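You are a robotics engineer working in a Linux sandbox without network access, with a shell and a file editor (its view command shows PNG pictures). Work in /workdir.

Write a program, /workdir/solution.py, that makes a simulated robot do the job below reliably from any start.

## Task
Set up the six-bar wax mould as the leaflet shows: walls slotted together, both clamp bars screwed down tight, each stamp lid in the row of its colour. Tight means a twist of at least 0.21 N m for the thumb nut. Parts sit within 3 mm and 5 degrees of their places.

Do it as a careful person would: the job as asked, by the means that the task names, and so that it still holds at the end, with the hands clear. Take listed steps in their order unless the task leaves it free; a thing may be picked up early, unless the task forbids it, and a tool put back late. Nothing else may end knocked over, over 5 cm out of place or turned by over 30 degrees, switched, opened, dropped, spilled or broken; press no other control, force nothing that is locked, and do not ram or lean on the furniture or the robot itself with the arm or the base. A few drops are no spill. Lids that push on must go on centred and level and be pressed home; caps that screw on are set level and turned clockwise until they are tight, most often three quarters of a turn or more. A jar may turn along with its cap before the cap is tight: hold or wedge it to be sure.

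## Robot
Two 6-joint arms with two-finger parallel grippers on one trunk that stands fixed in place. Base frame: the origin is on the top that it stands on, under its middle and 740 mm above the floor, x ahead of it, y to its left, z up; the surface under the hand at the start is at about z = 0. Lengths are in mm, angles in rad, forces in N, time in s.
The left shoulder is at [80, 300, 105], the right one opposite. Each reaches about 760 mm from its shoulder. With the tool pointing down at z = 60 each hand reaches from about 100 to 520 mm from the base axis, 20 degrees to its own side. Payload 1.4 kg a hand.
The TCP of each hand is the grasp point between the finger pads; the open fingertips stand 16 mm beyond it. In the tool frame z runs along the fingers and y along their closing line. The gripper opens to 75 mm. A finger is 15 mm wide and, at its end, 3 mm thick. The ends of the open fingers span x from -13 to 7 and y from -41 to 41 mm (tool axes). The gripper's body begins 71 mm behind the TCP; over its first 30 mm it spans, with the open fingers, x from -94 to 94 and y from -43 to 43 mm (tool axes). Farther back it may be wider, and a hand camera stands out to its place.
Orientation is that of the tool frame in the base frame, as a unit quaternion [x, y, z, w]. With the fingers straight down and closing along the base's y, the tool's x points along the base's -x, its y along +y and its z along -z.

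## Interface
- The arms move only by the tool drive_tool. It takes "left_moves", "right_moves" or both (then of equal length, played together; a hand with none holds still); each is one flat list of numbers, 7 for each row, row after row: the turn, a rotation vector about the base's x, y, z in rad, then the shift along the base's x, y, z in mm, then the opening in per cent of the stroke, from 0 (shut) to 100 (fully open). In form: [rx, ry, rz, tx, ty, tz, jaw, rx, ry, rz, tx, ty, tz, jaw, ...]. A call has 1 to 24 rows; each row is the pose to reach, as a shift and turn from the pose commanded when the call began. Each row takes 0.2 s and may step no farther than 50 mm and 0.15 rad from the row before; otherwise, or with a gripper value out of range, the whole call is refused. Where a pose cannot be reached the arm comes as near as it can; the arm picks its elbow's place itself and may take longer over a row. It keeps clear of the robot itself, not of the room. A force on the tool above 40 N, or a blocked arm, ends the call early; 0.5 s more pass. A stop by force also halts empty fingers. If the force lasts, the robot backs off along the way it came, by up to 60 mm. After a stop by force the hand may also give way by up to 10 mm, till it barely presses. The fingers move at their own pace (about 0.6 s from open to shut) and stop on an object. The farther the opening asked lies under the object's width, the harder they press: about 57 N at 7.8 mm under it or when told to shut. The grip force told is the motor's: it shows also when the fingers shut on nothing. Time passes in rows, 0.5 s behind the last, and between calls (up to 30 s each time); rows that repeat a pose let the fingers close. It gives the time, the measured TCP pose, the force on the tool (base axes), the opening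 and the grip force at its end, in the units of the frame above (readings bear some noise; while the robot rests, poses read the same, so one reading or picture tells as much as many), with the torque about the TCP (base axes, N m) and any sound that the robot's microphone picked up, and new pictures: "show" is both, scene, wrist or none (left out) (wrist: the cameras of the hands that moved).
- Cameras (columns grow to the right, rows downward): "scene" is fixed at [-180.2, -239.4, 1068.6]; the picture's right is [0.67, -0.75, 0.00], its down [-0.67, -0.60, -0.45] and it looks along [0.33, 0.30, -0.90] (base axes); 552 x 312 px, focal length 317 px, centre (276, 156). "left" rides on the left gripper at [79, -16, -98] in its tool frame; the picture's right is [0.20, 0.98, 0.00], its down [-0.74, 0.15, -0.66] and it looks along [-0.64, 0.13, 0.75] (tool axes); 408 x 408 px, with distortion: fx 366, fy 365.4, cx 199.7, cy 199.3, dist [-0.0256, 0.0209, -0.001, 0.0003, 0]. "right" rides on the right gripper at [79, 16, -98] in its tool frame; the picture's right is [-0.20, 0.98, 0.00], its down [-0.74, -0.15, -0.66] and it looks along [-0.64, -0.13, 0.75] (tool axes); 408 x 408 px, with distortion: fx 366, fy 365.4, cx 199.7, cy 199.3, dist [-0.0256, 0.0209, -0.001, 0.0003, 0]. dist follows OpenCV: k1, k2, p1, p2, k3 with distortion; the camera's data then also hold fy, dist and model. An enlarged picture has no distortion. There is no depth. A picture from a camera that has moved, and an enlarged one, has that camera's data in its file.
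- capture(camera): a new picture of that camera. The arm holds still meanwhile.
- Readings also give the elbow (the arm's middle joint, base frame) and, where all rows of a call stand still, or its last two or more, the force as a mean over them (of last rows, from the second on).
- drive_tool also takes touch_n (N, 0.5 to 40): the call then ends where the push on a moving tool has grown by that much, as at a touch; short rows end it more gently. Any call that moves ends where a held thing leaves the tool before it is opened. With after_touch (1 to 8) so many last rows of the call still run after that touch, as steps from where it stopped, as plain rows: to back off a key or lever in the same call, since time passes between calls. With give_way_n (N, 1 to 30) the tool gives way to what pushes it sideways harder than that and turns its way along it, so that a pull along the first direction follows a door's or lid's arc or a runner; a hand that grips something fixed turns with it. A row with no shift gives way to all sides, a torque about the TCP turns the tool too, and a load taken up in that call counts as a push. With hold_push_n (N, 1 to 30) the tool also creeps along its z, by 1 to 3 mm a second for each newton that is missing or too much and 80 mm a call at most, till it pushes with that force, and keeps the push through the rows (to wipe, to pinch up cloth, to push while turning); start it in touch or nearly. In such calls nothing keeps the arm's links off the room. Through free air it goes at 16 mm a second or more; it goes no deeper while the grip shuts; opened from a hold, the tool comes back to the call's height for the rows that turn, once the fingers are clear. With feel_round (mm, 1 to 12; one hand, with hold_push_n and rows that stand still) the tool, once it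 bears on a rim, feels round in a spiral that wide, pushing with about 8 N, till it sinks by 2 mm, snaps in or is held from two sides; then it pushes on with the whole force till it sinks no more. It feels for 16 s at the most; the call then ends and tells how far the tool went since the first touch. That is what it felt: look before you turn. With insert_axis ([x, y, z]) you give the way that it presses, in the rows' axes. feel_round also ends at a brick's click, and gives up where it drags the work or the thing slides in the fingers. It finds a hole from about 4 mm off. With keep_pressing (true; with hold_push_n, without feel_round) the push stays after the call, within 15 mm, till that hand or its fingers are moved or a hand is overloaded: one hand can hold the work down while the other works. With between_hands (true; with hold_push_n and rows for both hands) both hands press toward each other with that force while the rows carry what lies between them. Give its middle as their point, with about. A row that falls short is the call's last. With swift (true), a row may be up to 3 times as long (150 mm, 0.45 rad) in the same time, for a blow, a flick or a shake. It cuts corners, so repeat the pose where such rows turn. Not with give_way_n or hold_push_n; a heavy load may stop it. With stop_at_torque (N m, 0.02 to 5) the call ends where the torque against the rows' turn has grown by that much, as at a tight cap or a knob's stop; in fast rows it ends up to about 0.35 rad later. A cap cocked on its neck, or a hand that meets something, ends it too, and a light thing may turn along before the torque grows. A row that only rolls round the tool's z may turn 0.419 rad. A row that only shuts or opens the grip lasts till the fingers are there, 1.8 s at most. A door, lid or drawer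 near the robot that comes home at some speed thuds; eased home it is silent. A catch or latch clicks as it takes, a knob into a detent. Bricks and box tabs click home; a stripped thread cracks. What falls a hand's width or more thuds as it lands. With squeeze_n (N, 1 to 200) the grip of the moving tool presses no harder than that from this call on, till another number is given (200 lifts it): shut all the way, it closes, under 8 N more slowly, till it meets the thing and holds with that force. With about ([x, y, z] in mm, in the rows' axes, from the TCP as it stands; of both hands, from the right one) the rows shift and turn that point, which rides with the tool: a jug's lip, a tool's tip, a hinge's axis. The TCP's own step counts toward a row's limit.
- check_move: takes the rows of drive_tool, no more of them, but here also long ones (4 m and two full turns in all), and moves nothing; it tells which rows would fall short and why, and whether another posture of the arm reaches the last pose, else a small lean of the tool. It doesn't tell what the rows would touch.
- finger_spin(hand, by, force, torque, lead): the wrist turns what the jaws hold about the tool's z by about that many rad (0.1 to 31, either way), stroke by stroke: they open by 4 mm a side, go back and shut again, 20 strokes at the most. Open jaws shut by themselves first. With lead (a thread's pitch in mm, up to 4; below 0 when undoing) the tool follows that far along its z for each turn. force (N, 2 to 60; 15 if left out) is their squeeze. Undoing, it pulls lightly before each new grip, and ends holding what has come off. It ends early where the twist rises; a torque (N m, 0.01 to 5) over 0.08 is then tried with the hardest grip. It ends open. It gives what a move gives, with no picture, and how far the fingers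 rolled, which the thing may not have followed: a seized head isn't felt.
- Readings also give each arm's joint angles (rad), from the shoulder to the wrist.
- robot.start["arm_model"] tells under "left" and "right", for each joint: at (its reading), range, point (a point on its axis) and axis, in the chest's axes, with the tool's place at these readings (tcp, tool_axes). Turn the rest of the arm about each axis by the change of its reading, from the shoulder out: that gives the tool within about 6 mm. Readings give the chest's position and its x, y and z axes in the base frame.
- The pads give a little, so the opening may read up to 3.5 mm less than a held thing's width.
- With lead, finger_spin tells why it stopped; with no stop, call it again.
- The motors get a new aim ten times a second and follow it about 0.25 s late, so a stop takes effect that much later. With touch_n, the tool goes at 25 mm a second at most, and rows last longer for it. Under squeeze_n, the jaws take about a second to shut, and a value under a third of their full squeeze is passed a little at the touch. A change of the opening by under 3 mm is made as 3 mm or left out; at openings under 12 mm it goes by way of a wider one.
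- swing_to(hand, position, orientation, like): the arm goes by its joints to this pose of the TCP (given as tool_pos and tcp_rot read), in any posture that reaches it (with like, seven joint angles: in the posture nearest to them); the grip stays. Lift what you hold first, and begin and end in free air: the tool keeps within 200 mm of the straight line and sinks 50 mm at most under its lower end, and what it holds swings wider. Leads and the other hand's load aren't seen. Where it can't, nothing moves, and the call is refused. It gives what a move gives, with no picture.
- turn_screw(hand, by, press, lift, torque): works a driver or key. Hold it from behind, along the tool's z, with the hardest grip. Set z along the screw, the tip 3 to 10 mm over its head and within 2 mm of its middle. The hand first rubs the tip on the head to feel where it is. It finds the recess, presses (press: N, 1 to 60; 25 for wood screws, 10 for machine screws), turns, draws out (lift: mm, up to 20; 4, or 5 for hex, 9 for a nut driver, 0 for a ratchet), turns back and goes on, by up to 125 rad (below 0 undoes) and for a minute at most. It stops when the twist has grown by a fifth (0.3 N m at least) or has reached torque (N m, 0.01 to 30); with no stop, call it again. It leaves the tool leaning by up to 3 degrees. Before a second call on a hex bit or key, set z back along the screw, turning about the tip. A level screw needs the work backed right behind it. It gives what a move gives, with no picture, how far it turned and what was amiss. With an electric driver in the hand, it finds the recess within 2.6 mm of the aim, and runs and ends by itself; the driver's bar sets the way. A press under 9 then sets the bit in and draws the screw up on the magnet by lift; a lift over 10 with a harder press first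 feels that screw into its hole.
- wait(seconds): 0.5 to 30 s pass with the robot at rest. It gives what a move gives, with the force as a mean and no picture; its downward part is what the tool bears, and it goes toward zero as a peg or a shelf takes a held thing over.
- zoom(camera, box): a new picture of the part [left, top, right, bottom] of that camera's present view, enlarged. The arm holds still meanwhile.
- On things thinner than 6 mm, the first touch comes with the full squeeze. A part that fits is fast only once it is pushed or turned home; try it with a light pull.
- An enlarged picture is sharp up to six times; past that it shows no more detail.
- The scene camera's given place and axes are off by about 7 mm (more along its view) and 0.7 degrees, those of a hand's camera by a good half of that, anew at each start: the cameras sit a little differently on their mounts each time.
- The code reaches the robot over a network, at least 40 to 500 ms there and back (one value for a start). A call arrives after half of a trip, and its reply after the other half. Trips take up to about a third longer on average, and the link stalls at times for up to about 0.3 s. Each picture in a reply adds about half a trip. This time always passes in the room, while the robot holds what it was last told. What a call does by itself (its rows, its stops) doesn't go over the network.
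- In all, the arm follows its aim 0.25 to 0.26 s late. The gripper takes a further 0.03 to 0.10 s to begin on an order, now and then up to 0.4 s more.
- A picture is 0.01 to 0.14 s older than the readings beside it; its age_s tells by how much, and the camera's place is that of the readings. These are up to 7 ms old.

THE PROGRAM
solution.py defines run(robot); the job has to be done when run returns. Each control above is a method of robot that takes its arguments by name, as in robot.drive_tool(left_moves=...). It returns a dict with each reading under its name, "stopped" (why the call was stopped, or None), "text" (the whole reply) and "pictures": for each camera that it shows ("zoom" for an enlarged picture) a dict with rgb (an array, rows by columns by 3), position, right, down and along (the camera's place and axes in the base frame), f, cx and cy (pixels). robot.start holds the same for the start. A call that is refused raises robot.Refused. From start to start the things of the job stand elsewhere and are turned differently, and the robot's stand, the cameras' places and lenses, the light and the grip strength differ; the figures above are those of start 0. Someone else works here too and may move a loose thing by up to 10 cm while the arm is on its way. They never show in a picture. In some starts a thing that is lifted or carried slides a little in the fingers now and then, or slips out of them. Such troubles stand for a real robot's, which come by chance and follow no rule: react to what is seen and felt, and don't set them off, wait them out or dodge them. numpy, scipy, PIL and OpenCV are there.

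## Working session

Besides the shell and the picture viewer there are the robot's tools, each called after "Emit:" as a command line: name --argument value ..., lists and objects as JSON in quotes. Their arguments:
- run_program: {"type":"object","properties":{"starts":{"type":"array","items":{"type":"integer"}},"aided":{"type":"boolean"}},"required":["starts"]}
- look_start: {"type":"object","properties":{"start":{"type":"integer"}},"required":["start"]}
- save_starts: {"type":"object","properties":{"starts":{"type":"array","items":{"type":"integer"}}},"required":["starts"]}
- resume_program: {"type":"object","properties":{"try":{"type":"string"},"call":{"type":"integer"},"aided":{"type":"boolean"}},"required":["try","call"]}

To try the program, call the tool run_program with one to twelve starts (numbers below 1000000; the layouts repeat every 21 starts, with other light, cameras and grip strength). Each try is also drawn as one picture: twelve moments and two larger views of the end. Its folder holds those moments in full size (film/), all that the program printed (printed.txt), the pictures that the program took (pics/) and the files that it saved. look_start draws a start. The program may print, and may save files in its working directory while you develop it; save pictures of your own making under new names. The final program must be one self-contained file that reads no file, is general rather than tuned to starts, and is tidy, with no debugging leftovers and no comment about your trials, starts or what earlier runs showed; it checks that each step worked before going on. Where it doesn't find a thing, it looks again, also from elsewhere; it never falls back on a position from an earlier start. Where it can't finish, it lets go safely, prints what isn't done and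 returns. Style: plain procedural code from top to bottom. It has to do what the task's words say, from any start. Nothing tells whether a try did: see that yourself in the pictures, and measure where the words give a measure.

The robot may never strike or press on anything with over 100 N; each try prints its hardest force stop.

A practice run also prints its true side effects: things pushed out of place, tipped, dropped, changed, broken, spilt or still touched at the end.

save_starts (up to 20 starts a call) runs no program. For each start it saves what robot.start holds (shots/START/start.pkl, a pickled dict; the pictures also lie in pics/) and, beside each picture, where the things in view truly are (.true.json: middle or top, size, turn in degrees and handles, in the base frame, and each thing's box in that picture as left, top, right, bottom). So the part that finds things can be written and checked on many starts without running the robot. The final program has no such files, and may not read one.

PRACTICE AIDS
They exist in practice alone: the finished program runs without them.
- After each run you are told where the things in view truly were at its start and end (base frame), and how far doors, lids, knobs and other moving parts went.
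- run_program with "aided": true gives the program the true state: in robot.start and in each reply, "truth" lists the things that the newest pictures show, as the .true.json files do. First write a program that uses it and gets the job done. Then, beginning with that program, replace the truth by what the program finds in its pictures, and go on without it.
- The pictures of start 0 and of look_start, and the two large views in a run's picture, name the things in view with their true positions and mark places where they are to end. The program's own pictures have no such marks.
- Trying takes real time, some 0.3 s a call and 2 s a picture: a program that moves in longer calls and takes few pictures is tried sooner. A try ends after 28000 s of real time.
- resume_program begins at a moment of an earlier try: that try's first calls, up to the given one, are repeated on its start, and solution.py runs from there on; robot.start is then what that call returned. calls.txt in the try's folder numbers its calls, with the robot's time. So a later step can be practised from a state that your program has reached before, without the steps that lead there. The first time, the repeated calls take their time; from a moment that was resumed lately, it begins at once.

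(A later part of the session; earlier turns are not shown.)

```bash
cd /workdir; cat src/j_plan.py src/k_pick.py
```

```text
# ---------------------------------------------------------------- choosing how to move a part

WIDTHS = {"long wall": 8.0, "short wall": 8.0, "bar": 20.0, "nut": 27.0, "lid": 17.5}
TIP_HEIGHTS = {"long wall": 12.0, "short wall": 12.0, "bar": 4.5, "nut": 5.5, "lid": 13.5}
GRIP_SPOTS = {"long wall": (0, 12, 25, 65, 80, 100), "short wall": (0, 22, 31.5, 40, 76), "bar": (0, 7, 14, 45, 80)}
PAD = np.array([-1.5, 0.0, 9.0])
RELAY_COST = 4.0


@cache
def grasps(kind):
    """Poses of the tool in the part's frame, each with a cost for leaning and for lying off the middle."""
    spots = sorted({sign * spot for spot in GRIP_SPOTS.get(kind, (0,)) for sign in (1, -1)})
    options = []
    for spot, heading, tilt in product(spots, range(0, 180, 15 if kind == "lid" else 180), range(-30, 46, 5)):
        tool = attitude(heading * DEG, tilt * DEG) @ pose(-PAD)
        lowest = carry(tool, finger_points(0, FINGER_Z) * [1, 0, 1])[:, 2].min()
        options.append((pose((spot, 0, TIP_HEIGHTS[kind] - lowest)) @ tool, (tilt / 25) ** 2 + (spot / 50) ** 2))
    return options


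def twins(kind, T):
    """The poses that look the same as T."""
    return [T @ flat(0, 0, 0, turn) for turn in np.arange(0, 360, 15 if kind == "nut" else 180) * DEG]


def effort(arm, tool, boxes, opening, least):
    """A cost for working with the tool at this pose; infinite where it can't be done."""
    q, spare = solve(arm, tool)
    spare = min(spare - least, solve(arm, raised(tool, 32))[1]) if spare > least else 0
    room = room_at(arm, q, boxes, opening) if spare > 0 else 0
    return 20 / (spare + 10) + 6 / (min(room, 6) + 1) - 6 / 7 if room > 1.5 else np.inf


def efforts(job, thing, T, gape, least, wanted=True):
    """The effort for each arm, each grasp and each twin of the thing's pose T."""
    kind, poses = thing["kind"], twins(thing["kind"], T)
    table = np.full((len(HANDS), len(grasps(kind)), len(poses)), np.inf)
    for arm, rows, asked in zip(job["arms"], table, np.broadcast_to(wanted, table.shape[:2])):
        boxes = obstacles(job, arm, thing)
        for index in np.flatnonzero(asked):
            rows[index] = [effort(arm, twin @ grasps(kind)[index][0], boxes, WIDTHS[kind] + gape, least) for twin in poses]
    return {"poses": poses, "table": table, "least": table.min(2)}


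def taking(job, thing):
    return efforts(job, thing, thing["T"], 10, 3)


def putting(job, thing, goal):
    """The efforts of putting the thing into the mould; a nut needs room to be turned clockwise."""
    kind = thing["kind"]
    puts = efforts(job, thing, raised(job["plate"] @ goal, 5 * (kind == "bar")), 10 if kind == "nut" else 4, 12)
    if kind == "nut":
        runs = np.cumprod([np.isfinite(np.roll(puts["table"], step, axis=2)) for step in range(1, 9)], axis=0).sum(0)
        puts["table"] += np.where(runs >= 3, 12 / np.maximum(runs, 1) - 1.5, np.inf)
    return dict(puts, poses=twins(kind, job["plate"] @ goal), least=puts["table"].min(2))


def best_move(job, thing, takes, puts):
    """The cheapest way to take the thing and put it down with one grasp."""
    totals = takes["least"] + puts["least"] + [cost for _, cost in grasps(thing["kind"])]
    hand, index = np.unravel_index(np.argmin(totals), totals.shape)
    start, end = (side["poses"][np.argmin(side["table"][hand, index])] for side in (takes, puts))
    return {"cost": totals.min(), "thing": thing, "arm": job["arms"][hand], "grasp": grasps(thing["kind"])[index][0],
            "start": start, "end": end, "relay": False}


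def free_spots(job, thing, hands):
    """Poses on the bench with room round the thing, the handiest for these hands first."""
    kind = thing["kind"]
    others = [other for other in job["things"] + job["fixtures"] if other is not thing]
    boxes, points = robot_boxes(job)[1:] + boxes_of(others), part_points(kind) * [1, 1, 0]
    cells = corners_of(np.arange(0, 500, 20), np.arange(-600, 601, 20), (0,))
    strain = sum((np.linalg.norm(cells - foot(hand) * [1, 1, 0], axis=1) - 310) ** 2 for hand in hands)
    found = []
    for cell, yaw in product(cells[np.argsort(strain)], range(0, 180, 180 if kind == "nut" else 30)):
        T = flat(*cell, yaw * DEG)
        fresh = all(np.linalg.norm(cell - other[:3, 3]) > 50 or abs(wrap(yaw_of(other) - yaw * DEG, np.pi)) > 0.1 for other in found)
        if fresh and distances(carry(T, points), boxes).min() > 22:
            found.append(T)
            yield T


def best_relay(job, thing, takes, puts):
    """The move to a free spot from which the thing is best put in, with the cost of both moves."""
    options = []
    hands = [HANDS[np.argmin(side["least"].min(1))] for side in (takes, puts)]
    for spot in islice(free_spots(job, thing, hands), 14):
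        there = efforts(job, thing, spot, 10, 8, np.isfinite(takes["least"]) | np.isfinite(puts["least"]))
        move = best_move(job, thing, takes, there)
        options.append(dict(move, cost=move["cost"] + best_move(job, thing, there, puts)["cost"] + RELAY_COST, relay=True))
    return options


def next_move(job, things, goal):
    """The best move that brings one of these things into its place, or nearer to it. None if there is none."""
    puts, takes = putting(job, things[0], goal), [taking(job, thing) for thing in things]
    moves = [best_move(job, thing, take, puts) for thing, take in zip(things, takes)]
    if min(move["cost"] for move in moves) > RELAY_COST + 2:
        easiest = np.argmin([take["least"].min() for take in takes])
        moves += best_relay(job, things[easiest], takes[easiest], puts)
    best = min(moves, key=lambda move: move["cost"])
    return best if np.isfinite(best["cost"]) else None


# ---------------------------------------------------------------- taking and letting go

def neighbours(job, thing, T):
    """The models of what may hide a part of this thing at T."""
    loose = [other for other in job["things"] if other is not thing and not other["set"]]
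    near = [(MODELS[other["kind"]], other["T"]) for other in loose if np.linalg.norm(other["T"][:3, 3] - T[:3, 3]) < 300]
    return near + [(job["mould"], job["plate"])]


def sight_thing(job, view, thing, shift, turn):
    """Fits a thing near its known place. False if it isn't there."""
    kind, turn = thing["kind"], turn * (thing["kind"] != "nut")
    others = neighbours(job, thing, thing["T"])
    if thing["level"] is None:
        found = fit([view], MODELS[kind], thing["T"], doubt(thing["T"], thing["T"], [shift] * 3, [1, 1, turn]), others)
    else:
        found = fit_part([view], kind, levelled(thing["T"], thing["level"]), shift, turn, others)
    if found["met"] < 0.7 or found["count"] < 25:
        return False
    thing["T"] = found["T"]
    return True


def sight_held(job, view):
    """Fits the held part between the pads. False if it isn't seen there."""
    arm = view["arm"]
    kind = arm["held"]["kind"]
    guess = view["tool"] @ centred(arm["grip"], kind)
    for slip in (1, 4):
        doubts = doubt(guess, view["tool"] @ pose(PAD), [slip, 0.4, slip], [0.3, 0.7 * slip, 0.3])
        doubts = np.hstack([doubts, doubt(guess, guess, [0] * 3, [0, 0, 1.5 * slip * (kind == "lid")])])
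        found = fit([view], MODELS[kind], guess, doubts, [(job["mould"], job["plate"])])
        if found["met"] > 0.8:
            arm["grip"] = inverse(view["tool"]) @ found["T"]
            return True
    return False


def held_at(arm):
    return tool_of(arm) @ arm["grip"]


def above(arm, tool, most):
    """The highest pose over this one that the arm reaches, up to `most`."""
    heights = [height for height in np.arange(most, 30, -10) if solve(arm, raised(tool, height))[1] > 3]
    return raised(tool, max(heights, default=30))


def holds(arm, kind):
    return abs(arm["opening"] - WIDTHS[kind] + 0.5) < 2.5


def centred(grip, kind):
    """The pose of a part in the tool's frame once the pads have closed on it."""
    if kind in GRIP_SPOTS:
        normal = grip[:3, 1] * np.sign(grip[1, 1])
        turn = np.cross(normal, (0, 1, 0))
        grip = pose(PAD, turn) @ pose(-PAD) @ grip
    else:
        grip = pose(PAD, (np.arcsin(grip[1, 2]) * np.sign(grip[2, 2]), 0, 0)) @ pose(-PAD) @ grip
    return pose((0, -grip[1, 3], 0)) @ grip


def pick(job, arm, thing, grasp):
    """Closes in on the thing by sight, grips it and lifts it. False if it wasn't there or isn't held."""
    kind = thing["kind"]
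    if not travel(job, arm, solve(arm, above(arm, thing["T"] @ grasp, 90))[0]):
        return False
    if not sight_thing(job, look(job, arm), thing, 5, 3):
        return False
    arm["jaw"] = WIDTHS[kind] + 13
    glide(job, arm, raised(thing["T"] @ grasp, 28))
    there = sight_thing(job, look(job, arm), thing, 1.5, 0.8)
    if there:
        settle(job, arm, raised(thing["T"] @ grasp, 26), within(1.5, 3, 1, 1.5))
        glide(job, arm, thing["T"] @ grasp, 8)
        there = sight_thing(job, look(job, arm), thing, 1.2, 0.6)
    if there:
        settle(job, arm, thing["T"] @ grasp, within(1.2, 1.2, 0.8, 1))
        set_jaw(job, arm, 0)
        if holds(arm, kind):
            arm["held"], arm["grip"] = thing, centred(inverse(tool_of(arm)) @ thing["T"], kind)
            glide(job, arm, above(arm, tool_of(arm), 90))
            if holds(arm, kind):
                return True
    back_off(job, arm, WIDTHS[kind] + 13)
    return False


def back_off(job, arm, opening):
    """Opens the fingers a little, rises clear and opens them fully."""
    if arm["held"] is not None and holds(arm, arm["held"]["kind"]):
        arm["held"]["T"] = held_at(arm)
    arm["held"], arm["aim"] = None, arm["q"]
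    set_jaw(job, arm, opening)
    glide(job, arm, above(arm, tool_of(arm), 70), 12)
    set_jaw(job, arm, 75)


def bring(job, arm, T):
    """Carries the held part to over the pose T. False if it was lost on the way."""
    travel(job, arm, solve(arm, above(arm, T @ inverse(arm["grip"]), 70))[0])
    return holds(arm, arm["held"]["kind"])


def set_down(job, arm, spot):
    """Stands the held part on the bench and lets go. False if it was lost on the way."""
    thing, there = arm["held"], bring(job, arm, spot)
    if there:
        sight_held(job, look(job, arm))
        glide(job, arm, raised(spot, 8) @ inverse(arm["grip"]), 12)
        settle(job, arm, raised(spot, 8) @ inverse(arm["grip"]), within(3, 2, 0.8, 3))
        bear(job, arm, between([(held_at(arm), 0 * UP), (spot, 0 * UP), (raised(spot, -3), -2 * UP)], (6, 5)))
        relax(job, arm)
        there, thing["level"] = holds(arm, thing["kind"]), 0.0
    back_off(job, arm, WIDTHS[thing["kind"]] + 13)
    return there


def put_aside(job, arm):
    """Takes the held part away from the mould and stands it on the bench."""
    thing, boxes = arm["held"], obstacles(job, arm)
    glide(job, arm, above(arm, tool_of(arm), 70))
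    spots = [twin for spot in islice(free_spots(job, thing, [arm["hand"]]), 20) for twin in twins(thing["kind"], spot)]
    costs = [effort(arm, spot @ inverse(arm["grip"]), boxes, WIDTHS[thing["kind"]] + 13, 3) for spot in spots]
    return set_down(job, arm, spots[np.argmin(costs)])
```

```bash
cd /workdir; cat src/l_place.py src/m_main.py; cat dev/lib.py
```

```text
# ---------------------------------------------------------------- putting parts into the mould

def line_up(job, arm, T, allowed):
    """Brings the held part to the pose T of the mould's frame, by sight. Returns the mould's pose, or None."""
    for _ in range(4):
        view = look(job, arm)
        if not holds(arm, arm["held"]["kind"]):
            return None
        sight_held(job, view)
        mould = sight_mould(job, view, [(MODELS[arm["held"]["kind"]], view["tool"] @ arm["grip"])])
        mould = job["plate"] if mould is None else mould
        target = mould @ T @ inverse(arm["grip"])
        if np.linalg.norm(gap(tool_of(arm), target)[:3]) < 9:
            settle(job, arm, target, allowed)
            return mould
        glide(job, arm, raised(target, 3), 12)
    return None


def shaken(T, force, shift, turn, count):
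    """Steps that circle about T and rock about its upright."""
    return [(nudge(T, np.array([shift * np.cos(angle), shift * np.sin(angle), 0, 0, 0, turn * DEG * np.sin(1.5 * angle)])), force)
            for angle in np.arange(count) * np.pi / 3] + [(T, force)] * 2


def sunk(arm, goal):
    """How far the highest corner of the held part is over its place in the goal."""
    corners = part_points(arm["held"]["kind"])
    return (carry(held_at(arm), corners) - carry(goal, corners))[:, 2].max()


def put_long_wall(job, arm, goal):
    """Dips one corner into the groove, pushes it to the groove's side and end, and lays the wall down."""
    end = 1 if inverse(arm["grip"])[0, 3] >= 0 else -1
    side = 1 if (job["plate"] @ goal)[:3, 1] @ ((job["plate"] @ goal)[:3, 3] - foot(arm["hand"])) < 0 else -1
    corner = np.array([151 * end, 4 * side, 0])

    def dipped(short, across, height, roll, pitch):
        turn = pose(turn=(0, end * pitch * DEG, 0)) @ pose(turn=(-side * roll * DEG, 0, 0))
        return goal @ pose(corner + [-end * short, side * across, height]) @ turn @ pose(-corner)

    mould = line_up(job, arm, dipped(9, -4, 10, 7, 3), within(1, 2, 0.6, 0.5))
    if mould is None:
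        return False
    along, across = ((mould @ goal)[:3, :2] * [end, side]).T
    steps = [(held_at(arm), 0 * UP), (mould @ dipped(9, -4, 5, 7, 3), -0.6 * UP),
             (mould @ dipped(9, 2, 4, 7, 3), 0.8 * across - 0.8 * UP), (mould @ dipped(9, 1, 0, 3, 3), 0.3 * across - 0.8 * UP)]
    bear(job, arm, between(steps, (4, 8, 6)), corner)
    note_("corner", carry(inverse(mould @ goal) @ held_at(arm), corner) - corner)
    steps = [steps[-1], (mould @ dipped(5, 0, 0, 0, 3), -0.6 * UP), (mould @ dipped(-2, 0, 0, 0, 3), 2 * along - 0.6 * UP),
             (mould @ dipped(-1, 0, 0, 0, -0.3), 2 * along - 0.6 * UP)]
    bear(job, arm, between(steps, (3, 7, 12)), corner)
    note_("laid", gap(mould @ goal, held_at(arm))[:3], sunk(arm, mould @ goal))
    bear(job, arm, shaken(mould @ goal, -6 * UP, 1.5, 0.4, 12))
    relax(job, arm)
    note_("pressed", gap(mould @ goal, held_at(arm))[:3], sunk(arm, mould @ goal))
    return sunk(arm, mould @ goal) < 3.5


def put_short_wall(job, arm, goal):
    mould = line_up(job, arm, raised(goal, 33), within(0.8, 2, 0.6, 0.5))
    if mould is None:
        return False
    seat = mould @ goal
    steps = [(held_at(arm), 0 * UP), (raised(seat, 17), 0 * UP), (raised(seat, 8), -2 * UP), (seat, -5 * UP)]
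    bear(job, arm, between(steps, (6, 5, 4)))
    note_("down", gap(seat, held_at(arm))[:3], sunk(arm, seat))
    bear(job, arm, shaken(seat, -6 * UP, 1.5, 0.6, 12))
    relax(job, arm)
    note_("pressed", gap(seat, held_at(arm))[:3], sunk(arm, seat))
    return sunk(arm, seat) < 5


def over_stud(job, arm, goal, depth):
    """Dabs the held part on the stud, each time at the likeliest spot left, till its hole takes the stud.

    Returns the pose of the part's seat, or None.
    """
    on_top = STUD_TOP - goal[2, 3]
    mould = line_up(job, arm, raised(goal, on_top + 3), within(0.6, 1.5, 0.6, 0.4))
    if mould is None:
        return None
    top = raised(mould @ goal, on_top)
    spots = corners_of(np.arange(-5, 5.1, 0.4), np.arange(-5, 5.1, 0.4), (0,))
    close = np.linalg.norm(spots[:, None] - spots, axis=2) < 1
    chance, bias = np.exp(-np.linalg.norm(spots, axis=1) / 0.9), np.zeros(3)
    for _ in range(30):
        wanted = spots[np.argmax(close @ chance)]
        dab = ((3, 0), (3, 0), (3, 0), (2, 0), (1, 0), (0, 0), (-1.5, 0), (-3, 0), (-4, 1), (-5, 2), (-5, 2))
        bear(job, arm, [(pose(wanted - bias + height * UP) @ top, -force * UP) for height, force in dab])
        landed = gap(top, held_at(arm))[:3]
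        note_("dab", wanted[:2], landed)
        if not holds(arm, arm["held"]["kind"]):
            return None
        if landed[2] < -depth:
            return pose(landed * [0.5, 0.5, 0]) @ mould @ goal
        chance = chance * (1 - 0.85 * np.exp(-0.5 * ((spots - landed)[:, :2] ** 2).sum(1) / 0.8 ** 2))
        bias += 0.4 * (landed - wanted) * [1, 1, 0]
    return None


def put_bar(job, arm, goal):
    seat = over_stud(job, arm, goal, 3.5)
    if seat is None:
        return False
    outward = 0.7 * job["plate"][:3, 0] * np.sign(goal[0, 3])
    bear(job, arm, between([(held_at(arm), 0 * UP), (raised(seat, 10), -UP), (raised(seat, 2), -3 * UP)], (6, 6)))
    note_("low", gap(seat, held_at(arm))[:3], sunk(arm, seat))
    for reach in (2, 4):
        if sunk(arm, seat) > 4:
            phases = np.linspace(0, 2 * np.pi, 24)
            sway = np.sin(np.outer(phases, (3, 2, 0, 0, 0, 1))) * reach * [1, 1, 0, 0, 0, 0.6 * DEG]
            bear(job, arm, [(nudge(raised(seat, 2), twist), -3 * UP) for twist in sway])
            note_("swayed", gap(seat, held_at(arm))[:3], sunk(arm, seat))
    bear(job, arm, [(raised(seat, 2), outward - 2 * UP)] * 5)
    relax(job, arm)
    return sunk(arm, seat) < 15


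PITCH, THREAD = 1.25, 7.5


def twist_of(arm):
    """The clockwise twist on the held nut in N m, from how far the wrist's roll trails its aim."""
    lag = (arm["q"] - arm["aim"])[5] - play_of(arm, arm["q"])[5]
    return STIFFNESS[5] * lag / 1000 / -tool_of(arm)[2, 2]


def put_nut(job, arm, goal):
    """Sets the nut on the stud and turns it clockwise, stroke by stroke, till the twist stays high."""
    seat = over_stud(job, arm, goal, 3.0)
    if seat is None:
        return False
    bear(job, arm, shaken(raised(seat, THREAD), -2 * UP, 1, 0, 6))
    note_("on", gap(seat, held_at(arm))[:3])
    boxes, back = obstacles(job, arm), inverse(arm["grip"])
    free = [np.isfinite(effort(arm, seat @ flat(0, 0, 0, -angle * DEG) @ back, boxes, 37, 6)) for angle in range(5, 121, 5)]
    sweep = max(5 * np.cumprod(free).sum(), 30)
    angle, turned, twist, twists = 0, 0, 0, []

    def nut_at(degrees):
        return seat @ flat(0, 0, max(THREAD - PITCH * turned / 360, 0), -degrees * DEG)

    while turned < 3600 and (np.array(twists) > 0.42).sum() < 4 and twist < 0.7 and holds(arm, "nut"):
        if angle >= sweep:
            relax(job, arm)
            set_jaw(job, arm, 39)
            follow(job, arm, [solve(arm, nut_at(degrees) @ back)[0] for degrees in np.linspace(sweep, 0, 8)[1:]], 40)
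            set_jaw(job, arm, 0)
            angle = 0
        step = min(40 if twist < 0.12 else 8, sweep - angle)
        angles = angle + np.linspace(0, step, 2 + int(step / 6))[1:]
        bear(job, arm, [(nut_at(degrees), -1.5 * UP * (turned < 360)) for degrees in angles])
        angle, turned, twist = angle + step, turned + step, twist_of(arm)
        twists.append(twist)
    note_("sweep", sweep, "turned", turned, "twists", np.max(twists[:30]), np.array(twists[-14:]))
    relax(job, arm)
    arm["held"]["twist"] = max(twists, default=0)
    return True


def put_lid(job, arm, goal):
    mould = line_up(job, arm, raised(goal, 10), within(0.6, 1.5, 0.6, 0.5))
    if mould is None:
        return False
    seat = mould @ goal
    bear(job, arm, between([(held_at(arm), 0 * UP), (raised(seat, 3), 0 * UP), (seat, -2 * UP)], (6, 5)))
    note_("down", gap(seat, held_at(arm))[:3], sunk(arm, seat))
    for reach, force in ((1.5, 3), (3, 2), (5, 2)):
        bear(job, arm, shaken(seat, -force * UP, reach, reach / 2, 12))
        note_("pressed", gap(seat, held_at(arm))[:3], sunk(arm, seat))
        if sunk(arm, seat) < 1.5:
            break
    relax(job, arm)
    return True


PUT = {"long wall": put_long_wall, "short wall": put_short_wall, "bar": put_bar, "nut": put_nut, "lid": put_lid}


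# ---------------------------------------------------------------- the job

def seated(job, arm, thing, goal):
    """Looks whether the part lies in its place, and notes where it lies. None if it isn't seen there."""
    kind, model = thing["kind"], MODELS[thing["kind"]]
    for attempt in range(3):
        view = view_of(job, arm, (job["plate"] @ goal)[:3, 3], (230 + 50 * attempt, 350)) if attempt else look(job, arm)
        mould = None if view is None else sight_mould(job, view, [(model, job["plate"] @ goal)])
        if mould is not None:
            guess = mould @ goal
            doubts = doubt(guess, guess, [1, 1, 3], [1.5, 1, 0.7 * (kind != "nut")])
            found = fit([view], model, guess, doubts, [(job["mould"], mould)])
            miss = carry(inverse(mould) @ found["T"], part_points(kind)) - carry(goal, part_points(kind))
            note_("seen %.2f" % found["met"], miss.mean(0), "top %.1f" % miss[:, 2].max())
            if found["met"] > 0.7 and found["count"] > 25:
                thing["T"], thing["level"] = job["plate"] @ inverse(mould) @ found["T"], None
                return bool(miss[:, 2].max() < 2.5 and np.linalg.norm(miss.mean(0)) < 3)
    return None


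def put_in(job, arm, end):
    """Brings the held part to its place in the mould and checks it. None if the part was lost."""
    thing, goal = arm["held"], inverse(job["plate"]) @ end
    kind = thing["kind"]
    for _ in range(3):
        if not bring(job, arm, end):
            break
        if PUT[kind](job, arm, goal) and holds(arm, kind):
            back_off(job, arm, WIDTHS[kind] + (12 if kind == "nut" else 8))
            done = seated(job, arm, thing, goal) and thing.get("twist", 1) > 0.3
            if done:
                thing["T"], thing["set"] = job["plate"] @ goal, True
                job["mould"] = join([job["mould"], placed(MODELS[kind], goal)])
            return done
        glide(job, arm, above(arm, tool_of(arm), 60), 10)
    if holds(arm, kind):
        return False if put_aside(job, arm) else None
    back_off(job, arm, WIDTHS[kind] + 13)
    return None


def loose(job, kind, colours):
    return [thing for thing in job["things"] if (thing["kind"], thing["colours"], thing["set"]) == (kind, colours, False)]


def fill(job, kind, colours, goal):
    """Gets a part of this kind and colour into this place of the mould. False if that can't be done."""
    for _ in range(10):
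        if not loose(job, kind, colours):
            search(job)
        move = next_move(job, loose(job, kind, colours), goal) if loose(job, kind, colours) else None
        if move is None:
            return False
        arm, thing = move["arm"], move["thing"]
        note_move(job, move, goal)
        thing["T"] = move["start"]
        if not pick(job, arm, thing, move["grasp"]):
            outcome = None
        elif move["relay"]:
            outcome = False if set_down(job, arm, move["end"]) else None
        else:
            outcome = put_in(job, arm, move["end"])
        note_outcome(job, move, outcome)
        if outcome:
            return True
        if outcome is None:
            job["things"] = [other for other in job["things"] if other is not thing]
            search(job, thing["T"][:3, 3] * [1, 1, 0])
    return False


def places(job):
    """The leaflet's steps: kind, colours and pose in the plate's frame of each part."""
    across = 90 * DEG
    walls = [("long wall", flat(x, 0, GROOVE_FLOOR, across)) for x in GROOVES[::-1]]
    walls += [("short wall", flat(0, y, PLATE_TOP)) for y in NOTCHES]
    clamps = [(kind, flat(x, 0, z, across)) for kind, z in (("bar", BAR_SEAT), ("nut", NUT_SEAT)) for x in STUDS[::-1]]
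    lids = [("lid", colours, flat(x, y, WALL_TOP - 5, across)) for x in (31.5, -31.5) for y, colours in zip(ROWS, job["rows"])]
    return [(kind, LOOKS[kind][0], goal) for kind, goal in walls + clamps] + lids


def build(job):
    """Does the leaflet's steps in their order. Returns what is not done."""
    if not survey(job):
        return ["all parts, since the plate was not found"]
    steps = places(job)
    while steps and fill(job, *steps[0]):
        steps.pop(0)
    return [kind for kind, _, _ in steps]


def run(robot):
    job = {"robot": robot, "arms": [new_arm(robot, hand) for hand in HANDS], "mould": MODELS["plate"], "things": []}
    suppose(job, flat(300, 0))
    left = build(job)
    for arm in job["arms"]:
        park(job, arm)
    print("Not done: " + ", ".join(left) if left else "The mould is set up.")
import sys,glob,pickle
for _f in sorted(glob.glob('/workdir/src/*.py')): exec(compile(open(_f).read(),_f,'exec'))
np.set_printoptions(precision=2,suppress=True,linewidth=170)
def draw(view,bodies,scale=2,spacing=5,cols=((0,255,255),(255,0,255),(255,255,0),(0,255,0))):
    im=cv2.resize(view['rgb'][:,:,::-1],None,fx=scale,fy=scale,interpolation=cv2.INTER_CUBIC)
    for k,(m,T) in enumerate(bodies):
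        idx,P,al=edge_points(view,m,T,[b for j,b in enumerate(bodies) if j!=k],spacing)
        for u in (project(view,P)+.5)*scale-.5:
            cv2.circle(im,(int(round(u[0]*16)),int(round(u[1]*16))),12,cols[k%len(cols)],-1,cv2.LINE_AA,4)
    return im
def sheet(ims,cols,out='/workdir/tmp/a.png',scale=1):
    if scale!=1: ims=[cv2.resize(i,None,fx=scale,fy=scale,interpolation=cv2.INTER_AREA) for i in ims]
    h=max(i.shape[0] for i in ims); w=max(i.shape[1] for i in ims); rows=(len(ims)+cols-1)//cols
    M=np.zeros((rows*h,cols*w,3),np.uint8)
    for k,i in enumerate(ims): M[k//cols*h:k//cols*h+i.shape[0],k%cols*w:k%cols*w+i.shape[1]]=i
    cv2.imwrite(out,M)
def label(im,t):
    cv2.putText(im,t,(4,16),0,0.55,(0,0,0),3); cv2.putText(im,t,(4,16),0,0.55,(255,255,255),1); return im
def shots(run):
    log=pickle.load(open(f'/workdir/runs/{run}/log.pkl','rb')); last={}; out=[]
    for i,(n,k,o) in enumerate(log):
        last={**last,**{a:b for a,b in o.items() if a!='pictures' and b is not None}}
        for c,p in (o.get('pictures') or {}).items():
            out.append(dict(i=i,cam=k.get('camera',c),zoom=c=='zoom',pic=p,last=last))
    return out
def toolT(last,h):
    T=np.eye(4);T[:3,:3]=Rotation.from_quat(last[h+'_tcp_rot']).as_matrix();T[:3,3]=last[h+'_tool_pos'];return T
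def rough_fingers(op,m=2):
    pcs=[]
    for s in (1,-1):
        h=op/2
        def ring(z,x0,x1,t): return [(x,s*y,z) for x in (x0-m,x1+m) for y in (h-m,h+t+m)]
        pcs+=[solid(ring(16+m,-5,5,3)+ring(-8,-14,7,7)),solid(ring(-8,-14,7,7)+ring(-55,-70,10,28))]
    pcs.append(block((-94,14),(-48,48),(-110,-58)))
    return join(pcs)
def measure(items,build,P0,free,names,iters=4,others=lambda i:[],fixed_sigma=(3,1),damp=1e-2,pose_prior=1e-3):
    """items: list of [view, T]; refine geometry params jointly (Schur complement)."""
    P=np.array(P0,float)
    for it in range(iters):
        M=build(P); dM=[]
        for k in free:
            Q=P.copy(); Q[k]+=1e-4; N=build(Q)
            if len(N['points'])!=len(M['points']): Q[k]-=2e-4; N=build(Q); dM.append((M['points']-N['points'])/1e-4)
            else: dM.append((N['points']-M['points'])/1e-4)
        dM=np.stack(dM,-1); H=np.eye(len(free))*damp; g=np.zeros(len(free)); mets=[]
        for i,item in enumerate(items):
            vs,T=item
            r=fit(vs,M,T,doubt(T,T,[fixed_sigma[0]/3]*3,[fixed_sigma[1]/3]*3),others(i)); item[1]=T=r['T']; mets.append(r['met'])
            A=[];b=[];w=[]
            for v in vs:
                mv,pl,st,idx=edge_search(v,M,T,others(i),6,4)
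                sh=st*np.exp(-.5*(pl/(2.5 if it<iters-2 else 1.2))**2); sh/=sh.sum(1,keepdims=True)+.08
                A.append(np.hstack([mv,np.einsum('ni,nik->nk',mv[:,:3]@T[:3,:3],dM[idx])])); b.append((sh*pl).sum(1)); w.append(sh.sum(1))
            A=np.vstack(A);b=np.concatenate(b);w=np.concatenate(w)
            h=(A.T*w)@A; q=A.T@b; S=np.linalg.solve(h[:6,:6]+np.eye(6)*pose_prior,h[:6,6:])
            H+=h[6:,6:]-h[6:,:6]@S; g+=q[6:]-S.T@q[:6]
        P[free]+=np.linalg.solve(H,g)
        print('%.3f'%np.mean(mets),' '.join('%s=%.2f'%(names[k],P[k]) for k in free))
    return P
def survey_views(s,run='013'):
    out=pickle.load(open(f'/workdir/runs/{run}_start{s}/views.pkl','rb')); V=[]
    for o in out:
        rgb=o['rgb']; tone=cv2.GaussianBlur(rgb.astype(np.float32),(0,0),0.6)
        V.append(dict(o,tone=tone,size=np.array([408,408]),blind=[(hand_screen(75),o['tool'])]))
    return V
KIND={'long mould wall':'long wall','short mould wall':'short wall','clamp bar':'bar','thumb nut':'nut','stamp lid':'lid'}
def true_things(V):
    T={}
    for v in V:
        for t in v['truth']: T[(t['name'],tuple(t['centre']))]=t
    S=V[0]['plate']@inverse(flat(*V[0]['true_plate']))
    return [dict(kind=KIND[t['name']],T=S@flat(*t['centre'][:2],t['foot_top_z'][0],t['yaw']*DEG)) for t in T.values()]
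def new_job(robot):
    job={'robot':robot,'arms':[new_arm(robot,h) for h in HANDS],'mould':MODELS['plate'],'things':[]}
    suppose(job,flat(300,0)); return job
def save(job,name=None):
    j={k:v for k,v in job.items() if k!='robot'}
    pickle.dump(j,open(name or 'ck_%d.pkl'%job['robot'].n,'wb'))
def load(path,robot):
    job=pickle.load(open(path,'rb')); job['robot']=robot
    for t in job['things']: t.setdefault('level',4.*('wall' in t['kind'] and in_rack(job,t['T'])))
    return job
def truth_report(job,truth):
    out=[]
    for t in truth:
        k=KIND.get(t['name'])
        if not k: continue
        c=[np.linalg.norm(x['T'][:2,3]-t['centre'][:2]) for x in job['things'] if x['kind']==k]
        out.append(min(c) if c else 999)
    return np.round(out)
def retone(v):
    v['tone']=cv2.GaussianBlur(v['rgb'].astype(np.float32),(0,0),0.6); return v
def lastck(run):
    import re
    return max(glob.glob(f'/workdir/runs/{run}/ck_*.pkl'),key=lambda f:int(re.findall(r'ck_(\d+)',f)[0]))
import os
_fit=fit; DEV={'robot':None,'k':0,'on':False}
def fit(views,model,guess,doubts,others=()):
    r=_fit(views,model,guess,doubts,others)
    if DEV['on']:
        os.makedirs('fits',exist_ok=True); DEV['k']+=1
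        name=next((k for k,m in MODELS.items() if m is model),'mould'); g=gap(guess,r['T'])
        im=draw(views[0],[(model,r['T'])]+[(dict(m,points=m['points'][:0],along=m['along'][:0],round=m['round'][:0],faces=m['faces'][:0]),T) for m,T in others],scale=1.5,spacing=7)
        t='%d %s met %.2f n %d off %.1f'%(DEV['robot'].n,name,r['met'],r['count'],r['off'])
        cv2.imwrite('fits/%04d_%03d_%s.jpg'%(DEV['robot'].n,DEV['k'],name.replace(' ','')),label(im,t))
        open('fits.txt','a').write('%s %s %s\n'%(t,g[:3],g[3:]/DEG))
        pickle.dump(dict(view={k:v for k,v in views[0].items() if k not in ('tone','arm','colours','open')},model=name if name!='mould' else model,guess=guess,doubts=doubts,others=others,r=r),open('fits/%04d_%03d.pkl'%(DEV['robot'].n,DEV['k']),'wb')) if DEV.get('pk') else 0
    return r
def watch(robot,pk=False): DEV.update(robot=robot,on=True,pk=pk)
def peek(job,arm,target,dist=260,slope=45,boxes=((0,0,408,408),(140,110,270,240)),name='peek',bearing=None,extra=()):
    """debug: look at target with this arm without parking the other"""
    o=other_arm(job,arm); bends,tool=body_of(o,o['q'])
    B=robot_boxes(job)+boxes_of(job['things']+job['fixtures'])+[rod(a,b,45) for a,b in zip(bends,bends[1:])]+[box(tool,(-94,112),(-85,85),(-170,16))]
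    best=None
    for d,sl,be,ro in product((dist,dist+60,dist+120),(slope,slope+10,slope+25),range(0,360,15),range(-120,121,30)):
        cam=pose(target)@attitude(be*DEG,(90-sl)*DEG)@pose(turn=(0,0,(90+ro)*DEG))@pose((0,0,-d),(-0.15,0,0))
        q,sp=solve(arm,cam@inverse(arm['mount']))
        c=(d-dist)/60+(sl-slope)/10+(0 if bearing is None else abs(wrap((be-bearing)*DEG))*3)+abs(ro)/200
        if sp>0 and (best is None or c<best[0]) and room_at(arm,q,B)>25: best=c,q
    swing(job,arm,best[1]); v=look(job,arm); u=project(v,np.array([target]))[0]
    ims=[v['rgb'][:,:,::-1]]
    for half in extra or (110,45):
        b=[int(x) for x in np.r_[np.clip(u-half,0,408-2*half),np.clip(u-half,0,408-2*half)+2*half]]
        ims.append(job['robot'].zoom(camera=arm['hand'],box=b)['pictures']['zoom']['rgb'][:,:,::-1])
    sheet([cv2.resize(np.ascontiguousarray(i),(540,540)) for i in ims],3,out=name+'.png'); return v
def resync(job,start):
    note(job,start)
    for a in job['arms']: a['aim']=a['q']

import time as _time
LOG=[]
def note_(*a):
    t=' '.join(('%.1f'%x if isinstance(x,float) else str(x)) for x in a)
    open('log.txt','a').write('%d   %s\n'%(DEV['robot'].n,t))
def note_views(job,views):
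    job['_views']=len(views); pickle.dump([{k:x for k,x in v.items() if k not in('tone','colours','open')} for v in views],open('views.pkl','wb'))
    note_('survey views',len(views),'lacking',lacking(job),job['rows'])
def note_move(job,m,goal):
    save(job)
    note_('MOVE',m['thing']['kind'],m['start'][:2,3].round(),'->',goal[:2,3],'relay %s'%m['end'][:2,3] if m['relay'] else '','cost %.1f'%m['cost'],m['arm']['hand'],'spot %.0f tilt %.0f'%(m['grasp'][0,3],np.arccos(-m['grasp'][2,2])/DEG),'t %.0f'%(_time.time()-DEV.setdefault('t0',_time.time())))
def note_outcome(job,m,o):
    k=m['thing']['kind']; tr=[(x['centre'],x['yaw'],x['tilt']) for x in job['robot'].seen if KIND.get(x['name'])==k and np.linalg.norm(np.array(x['centre'][:2])-m['end'][:2,3])<30]
    note_('OUTCOME',o,tr)
    if not o and not (m['relay'] and o is False): print(job['robot'].n,k,'outcome',o,tr)
def carry_on(robot,ck,pk=False):
    """continue a job from a checkpoint"""
    from rec import Rec
    import re
    robot=Rec(robot); robot.n=int(re.findall(r'ck_(\d+)',ck)[0]); job=load('/workdir/runs/'+ck,robot); watch(robot,pk)
    if not any(f['kind']=='rack' for f in job['fixtures']): job['fixtures'].insert(1,{'kind':'rack','T':job['plate']})
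    job.pop('views',None)
    steps=[s for s in places(job) if not any(t['set'] and t['kind']==s[0] and np.linalg.norm(t['T'][:3,3]-(job['plate']@s[2])[:3,3])<12 for t in job['things'])]
    return job,steps
def finish(job,steps):
    while steps and fill(job,*steps[0]): steps.pop(0)
    for a in job['arms']: park(job,a)
    print('left',[s[0] for s in steps]); save(job)
_run=run
def whole(robot):
    from rec import Rec
    robot=Rec(robot); watch(robot); _run(robot)
```

```bash
cd /workdir; cat src/b_fit.py src/c_models.py
```

```text
# ---------------------------------------------------------------- fitting a model to pictures

def make_view(picture, camera):
    """A picture without distortion, with the pose of its camera."""
    rgb = np.ascontiguousarray(picture["rgb"], dtype=np.uint8)
    f, centre = picture["f"], np.array([picture["cx"], picture["cy"]]) - 0.5
    if picture.get("dist") is not None:
        lens = np.array([[f, 0, centre[0]], [0, picture.get("fy", f), centre[1]], [0, 0, 1]])
        ideal = np.array([[f, 0, centre[0]], [0, f, centre[1]], [0, 0, 1]])
        maps = cv2.initUndistortRectifyMap(lens, np.asarray(picture["dist"], float), None, ideal,
                                           rgb.shape[1::-1], cv2.CV_32FC1)
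        rgb = cv2.remap(rgb, *maps, cv2.INTER_CUBIC, borderMode=cv2.BORDER_REPLICATE)
    tone = cv2.GaussianBlur(rgb.astype(np.float32), (0, 0), 0.6)
    return {"rgb": rgb, "tone": tone, "f": f, "centre": centre, "T": camera,
            "size": np.array(rgb.shape[1::-1]), "blind": []}


def given_pose(picture):
    T = np.eye(4)
    axes = np.column_stack([picture["right"], picture["down"], picture["along"]])
    T[:3, :3] = Rotation.from_matrix(axes).as_matrix()
    T[:3, 3] = picture["position"]
    return T


def project(view, points):
    local = carry(inverse(view["T"]), points)
    return local[..., :2] / np.maximum(local[..., 2:], 1e-3) * view["f"] + view["centre"]


def on_level(view, pixels, z):
    """Where the rays through these pixels meet the level z."""
    plane = (np.asarray(pixels, float) - view["centre"]) / view["f"]
    rays = np.concatenate([plane, np.ones_like(plane[..., :1])], -1) @ view["T"][:3, :3].T
    eye = view["T"][:3, 3]
    return eye + rays * (z - eye[2]) / np.minimum(rays[..., 2:], -1e-3)


def hidden(eye, points, bodies):
    """Which points lie behind one of the bodies, each a (model, pose)."""
    behind = np.zeros(len(points), bool)
    for model, T in bodies:
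        back = inverse(T)
        start = carry(back, eye)
        rays = carry(back, points) - start
        for planes in model["solids"]:
            depth = -(planes[:, :3] @ start + planes[:, 3])
            rate = rays @ planes[:, :3].T
            cut = depth / np.where(np.abs(rate) < 1e-9, 1e-9, rate)
            enters = np.where(rate < -1e-9, cut, 0).max(1, initial=0)
            leaves = np.where(rate > -1e-9, cut, 1).min(1, initial=1)
            behind |= enters < leaves
    return behind


def in_sight(view, points, bodies, border=3):
    pixels = project(view, points)
    seen = ((pixels > border) & (pixels < view["size"] - 1 - border)).all(1)
    seen &= carry(inverse(view["T"]), points)[:, 2] > 20
    seen[seen] = ~hidden(view["T"][:3, 3], points[seen], bodies + view["blind"])
    return seen


def edge_points(view, model, T, others, spacing):
    """Points on the edges that the view shows, about `spacing` pixels apart."""
    points, along = carry(T, model["points"]), model["along"] @ T[:3, :3].T
    sight = carry(inverse(T), view["T"][:3, 3]) - model["points"]
    facing = np.einsum("nij,nj->ni", model["faces"], sight) > 0
    shown = np.where(model["round"], facing[:, 0] != facing[:, 1], facing.any(1))
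    stride = project(view, points + along) - project(view, points)
    length = np.linalg.norm(stride, axis=1) + 1e-9
    count = np.floor(np.cumsum(np.minimum(length / spacing, 1) * shown) + 1e-6)
    index = np.flatnonzero(np.diff(count, prepend=0) > 0)
    index = index[in_sight(view, points[index], [(model, T)] + others)]
    return index, points[index], stride[index] / length[index, None]


def edge_search(view, model, T, others, reach, spacing):
    """For each edge point: the picture's edges across it, and how a twist of T moves it."""
    index, points, along = edge_points(view, model, T, others, spacing)
    steps = np.arange(-reach - 2, reach + 3, dtype=float)
    if not len(index):
        return np.zeros((0, 6)), np.zeros((0, len(steps) - 4)), np.zeros((0, len(steps) - 4)), index
    across = np.column_stack([-along[:, 1], along[:, 0]])
    lines = project(view, points)[:, None] + across[:, None] * steps[:, None]
    tone = 0
    for side in (-2, -1, 0, 1, 2):
        grid = (lines + side * along[:, None]).astype(np.float32)
        tone = tone + cv2.remap(view["tone"], grid, None, cv2.INTER_LINEAR, borderMode=cv2.BORDER_REPLICATE) / 5
    rise = (tone[:, 2:] - tone[:, :-2]) / 2
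    slope, contrast = np.linalg.norm(rise, axis=2), np.linalg.norm(40 * rise / (tone[:, 1:-1] + 25), axis=2)
    before, here, after = slope[:, :-2], slope[:, 1:-1], slope[:, 2:]
    floor = 2 * np.quantile(contrast, 0.3) + 0.15
    strength = np.maximum(contrast[:, 1:-1] - floor, 0) * ((here >= before) & (here > after))
    strength = strength / (strength + floor + 0.8)
    place = steps[2:-2] + np.clip(0.5 * (after - before) / np.maximum(2 * here - before - after, 1e-6), -0.5, 0.5)
    local = carry(inverse(view["T"]), points)
    lean = -(across * local[:, :2]).sum(1) / local[:, 2]
    pull = np.column_stack([across, lean]) * view["f"] / local[:, 2:] @ view["T"][:3, :3].T
    return np.hstack([pull, np.cross(points - T[:3, 3], pull)]), place, strength, index


def say_of(moves):
    """Weights that give the few edges across a long part a say beside the many along it."""
    leverage = np.einsum("ni,ni->n", moves @ np.linalg.inv(moves.T @ moves + 30 * np.eye(6)), moves) ** 0.6
    return leverage / leverage.sum()


def agreement(moves, strength, steps, blur):
    """For each of the steps, how well the moved edges meet the picture's."""
    reach = strength.shape[1] // 2
    field = np.pad(np.minimum(gaussian_filter1d(strength, blur, axis=1) * blur * 2.5, 0.8), ((0, 0), (1, 1)))
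    at = np.clip(np.rint(steps @ moves.T) + reach + 1, 0, 2 * reach + 2).astype(int)
    return field[np.arange(len(moves)), at] @ say_of(moves)


def best_guess(moves, strength, start):
    """Searches all that the doubt allows for the pose whose edges meet most of the picture's."""
    random = np.random.default_rng(0)
    pool = np.vstack([start, 1.3 * random.standard_normal((1500, 6))])
    scatter = np.sqrt((moves ** 2).sum(1).mean())
    stiffness, ways = np.linalg.eigh(moves.T @ moves / len(moves))
    for blur in np.geomspace(max(scatter / 3, 1.5), 1.0, 6):
        score = agreement(moves, strength, pool - start, blur) - 0.004 * (pool ** 2).sum(1)
        best = pool[np.argsort(-score)[:30]]
        stride = np.minimum(0.6 * blur / np.sqrt(np.maximum(stiffness, 1e-9)), 0.5)
        jumps = (random.standard_normal((600, 6)) * random.uniform(0.2, 1, (600, 1)) * stride) @ ways.T
        pool = np.vstack([best, np.repeat(best, 20, axis=0) + jumps])
    return best[0]


def best_slide(moves, strength, start, ways):
    """Searches along each of the ways, in which a long part slides without its long edges moving."""
    steps = np.vstack([np.outer(np.linspace(-5, 5, 301), way / np.linalg.norm(way)) for way in ways.T])
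    score = agreement(moves, strength, steps, 1.0) - 0.002 * ((start + steps) ** 2).sum(1)
    return start + steps[np.argmax(score)]


def polish(moves, place, strength, start, widths):
    """Least squares on the nearest edges. Returns the result, its information and each point's weight."""
    z = start
    for width in np.repeat(widths, 3):
        miss = place - (moves @ (z - start))[:, None]
        share = strength * np.exp(-0.5 * (miss / width) ** 2)
        share /= share.sum(1, keepdims=True) + 0.08
        weight = share.sum(1)
        sure = np.eye(6) + 0.7 * (moves.T * weight) @ moves
        z = z + np.linalg.solve(sure, 0.7 * moves.T @ (share * miss).sum(1) - z)
    return z, sure, weight


def fit(views, model, guess, doubts, others=()):
    """The model's pose in views of one camera. Returns it, with the share of edges met and its scatter."""
    spread, ways = np.linalg.eigh(doubts @ doubts.T + 1e-12 * np.eye(6))
    basis, z = ways * np.sqrt(np.abs(spread)), np.zeros(6)
    moves = edge_search(views[0], model, guess, list(others), 1, 10)[0] @ basis
    wide = int(np.clip(3 * np.quantile(np.linalg.norm(moves, axis=1), 0.8), 6, 70)) if len(moves) else 6
    stages = (("search", wide), ("search", max(wide // 3, 6)), ("rough", 6), ("slide", wide), ("rough", 6),
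              ("near", 6), ("fine", 6))
    for stage, reach in stages:
        T = nudge(guess, basis @ z)
        used = views if stage in ("near", "fine") else views[:1]
        found = [edge_search(view, model, T, list(others), reach, 7 if stage == "search" else 5) for view in used]
        moves, place, strength = (np.vstack([part[k] for part in found]) for k in range(3))
        moves = moves @ basis
        if len(moves) < 8:
            return {"T": guess, "met": 0.0, "count": 0, "cov": basis @ basis.T, "off": 0.0}
        if stage == "search":
            z = best_guess(moves, strength, z)
        elif stage == "slide":
            z = best_slide(moves, strength, z, np.linalg.solve(basis, np.vstack([T[:3, :2], np.zeros((3, 2))])))
        else:
            widths = {"rough": (2, 1.5, 1.2), "near": (2.5, 1.8, 1.3, 1), "fine": (1, 0.8, 0.8)}[stage]
            z, sure, weight = polish(moves, place, strength, z, widths)
    return {"T": nudge(guess, basis @ z), "met": float((weight > 0.5) @ say_of(moves)), "count": len(moves),
            "cov": basis @ np.linalg.inv(sure) @ basis.T, "off": float(np.linalg.norm(z))}


# ---------------------------------------------------------------- models of the parts

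def edge(start, end, face_a=UP, face_b=UP, rounded=False):
    """Sample points of one edge, with the normals of the two faces that meet there."""
    start, end = np.array(start, float), np.array(end, float)
    length = np.linalg.norm(end - start)
    margin = 0.7 if length > 4 else 0.0
    count = max(int(length / 0.7), 1)
    step = (end - start) * (1 - 2 * margin / length) / count
    points = start + (end - start) * margin / length + step * (np.arange(count)[:, None] + 0.5)
    return {"points": points, "along": np.tile(step, (count, 1)), "round": np.full(count, rounded),
            "faces": np.tile(np.array([face_a, face_b], float), (count, 1, 1)), "solids": []}


def solid(corners, shrink=0.25):
    """A convex piece that hides what lies behind it."""
    planes = np.unique(ConvexHull(corners).equations.round(5), axis=0) + [0, 0, 0, shrink]
    return {"points": np.zeros((0, 3)), "along": np.zeros((0, 3)), "round": np.zeros(0, bool),
            "faces": np.zeros((0, 2, 3)), "solids": [planes]}


def corners_of(xs, ys, zs):
    return np.array([(x, y, z) for x in xs for y in ys for z in zs], float)


def block(xs, ys, zs):
    return solid(corners_of(xs, ys, zs))


def join(pieces):
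    model = {key: np.concatenate([piece[key] for piece in pieces]) for key in ("points", "along", "round", "faces")}
    model["solids"] = [planes for piece in pieces for planes in piece["solids"]]
    return model


def placed(model, T):
    turn = T[:3, :3].T
    solids = [np.column_stack([p[:, :3] @ turn, p[:, 3] - p[:, :3] @ turn @ T[:3, 3]]) for p in model["solids"]]
    return {"points": carry(T, model["points"]), "along": model["along"] @ turn, "round": model["round"],
            "faces": model["faces"] @ turn, "solids": solids}


def prism(outline, low, high, rounded=False, rims=(True, True), sides=True):
    """The edges of an upright prism on an anticlockwise outline; a clockwise one makes a hole."""
    outline = np.array(outline, float)
    ahead = np.roll(outline, -1, axis=0)
    normals = np.cross(np.pad(ahead - outline, ((0, 0), (0, 1))), UP)
    pieces = []
    for z, cap, wanted in zip((low, high), (-UP, UP), rims):
        if wanted:
            pieces += [edge([*a, z], [*b, z], normal, cap) for a, b, normal in zip(outline, ahead, normals)]
    if sides:
        pieces += [edge([*a, low], [*a, high], normals[k - 1], normals[k], rounded) for k, a in enumerate(outline)]
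    return join(pieces)


def oblong(half_x, half_y, x=0.0, y=0.0):
    return np.array([(-1, -1), (1, -1), (1, 1), (-1, 1)]) * [half_x, half_y] + [x, y]


def circle(radius, x=0.0, y=0.0, count=40):
    angles = np.arange(count) * 2 * np.pi / count
    return np.column_stack([x + radius * np.cos(angles), y + radius * np.sin(angles)])


def drawn(outline, z):
    """An outline on a level face."""
    return join([edge([*a, z], [*b, z]) for a, b in zip(outline, np.roll(outline, -1, axis=0))])


def peg(radius, low, high, x=0.0, y=0.0, rims=(True, True)):
    body = [(*point, z) for point in circle(radius, x, y, 10) for z in (low, high)]
    return join([prism(circle(radius, x, y), low, high, True, rims), solid(body)])


PLATE_TOP, GROOVE_FLOOR, WALL_TOP, BAR_SEAT, NUT_SEAT, STUD_TOP = 16.0, 10.0, 44.0, 38.0, 50.0, 64.0
GROOVES, NOTCHES, STUDS = (-63.0, 0.0, 63.0), (-135.0, -45.0, 45.0, 135.0), (-78.0, 78.0)
ROWS, LABEL_X = (-90.0, 0.0, 90.0), -100.3


def plate_model():
    half_x, half_y, slot_x, slot_y = 109.5, 164.7, 4.4, 151.4
    pieces = [prism(oblong(half_x, half_y), 0, PLATE_TOP)]
    for x in GROOVES:
        slot = oblong(slot_x, slot_y, x)
        pieces += [prism(slot[::-1], GROOVE_FLOOR, PLATE_TOP, rims=(False, True), sides=False), drawn(slot, GROOVE_FLOOR)]
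    banks = [-half_x] + [x + side for x in GROOVES for side in (-slot_x, slot_x)] + [half_x]
    pieces += [block(banks[k:k + 2], (-half_y, half_y), (0, PLATE_TOP)) for k in (0, 2, 4, 6)]
    pieces += [block((-half_x, half_x), (s * slot_y, s * half_y), (0, PLATE_TOP)) for s in (-1, 1)]
    pieces += [drawn(oblong(7.6, 34.9, LABEL_X, y), PLATE_TOP) for y in ROWS]
    pieces += [peg(3.8, PLATE_TOP, STUD_TOP - 0.5, x, 0, (False, True)) for x in STUDS]
    pieces += [peg(4.8, PLATE_TOP, PLATE_TOP + 1.5, x, y, (False, True)) for x, y in oblong(99, 155)]
    return join(pieces)


def notched(notches):
    """Corners of a wall's notches as (place along the wall, depth)."""
    return [(x + side, depth) for x in notches
            for side, depth in ((-6.4, 0), (-4.4, 2.5), (-4.4, 14.5), (4.4, 14.5), (4.4, 2.5), (6.4, 0))]


def wall_model(outline, blocks):
    edges = placed(prism(outline, -4, 4), pose(turn=(np.pi / 2, 0, 0)))
    return join([edges] + [block(xs, (-4, 4), zs) for xs, zs in blocks])


def long_wall_model():
    outline = [(-151, 0), (151, 0), (151, 34)] + [(x, 34 - d) for x, d in notched(NOTCHES)[::-1]] + [(-151, 34)]
    teeth = [-151] + [x + side for x in NOTCHES for side in (-4.4, 4.4)] + [151]
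    model = wall_model(outline, [((-151, 151), (0, 19.5))])
    tops = [np.vstack([corners_of((a, b), (-4, 4), (19, 31.5)), corners_of((a + 2, b - 2), (-4, 4), (34,))])
            for a, b in zip(teeth[::2], teeth[1::2])]
    return join([model] + [solid(top) for top in tops])


def short_wall_model():
    outline = [(-89, 0)] + notched(GROOVES) + [(89, 0), (89, 22), (67.4, 22), (67.4, 28), (-67.4, 28), (-67.4, 22), (-89, 22)]
    teeth = [-89] + [x + side for x in GROOVES for side in (-4.4, 4.4)] + [89]
    model = wall_model(outline, [((-89, 89), (14.5, 22)), ((-67.4, 67.4), (21, 28))])
    feet = [np.vstack([corners_of((a, b), (-4, 4), (2.5, 15)), corners_of((a + 2, b - 2), (-4, 4), (0,))])
            for a, b in zip(teeth[::2], teeth[1::2])]
    return join([model] + [solid(foot) for foot in feet])


def bar_model():
    """Only its outline shows, and a side that is seen at a grazing angle mirrors the background."""
    edges = prism(oblong(147, 9.95), 0, 12)
    edges["round"][:] = True
    edges["faces"][..., 2] -= 0.22 * np.linalg.norm(edges["faces"][..., :2], axis=2)
    return join([edges, drawn(circle(5.0), 12), block((-147, 147), (-10, 10), (0, 12))])


def nut_model():
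    head = prism(circle(13.6), 6.2, 16, True)
    chamfer = head["faces"][:, 1, 2] > 0.5
    head["faces"][chamfer, 1] = head["faces"][chamfer, 0] / np.linalg.norm(head["faces"][chamfer, 0], axis=1, keepdims=True) + UP
    body = solid([(*point, z) for point in circle(13.6, count=10) for z in (5, 16)])
    return join([head, body, drawn(circle(12.6), 17), drawn(circle(4.5), 16.2)])


def lid_model():
    return join([prism(oblong(43.5, 30), 5, 10), block((-43.5, 43.5), (-30, 30), (5, 10)), peg(9, 10, 31.5)])


MODELS = {"plate": plate_model(), "long wall": long_wall_model(), "short wall": short_wall_model(),
          "bar": bar_model(), "nut": nut_model(), "lid": lid_model()}
```

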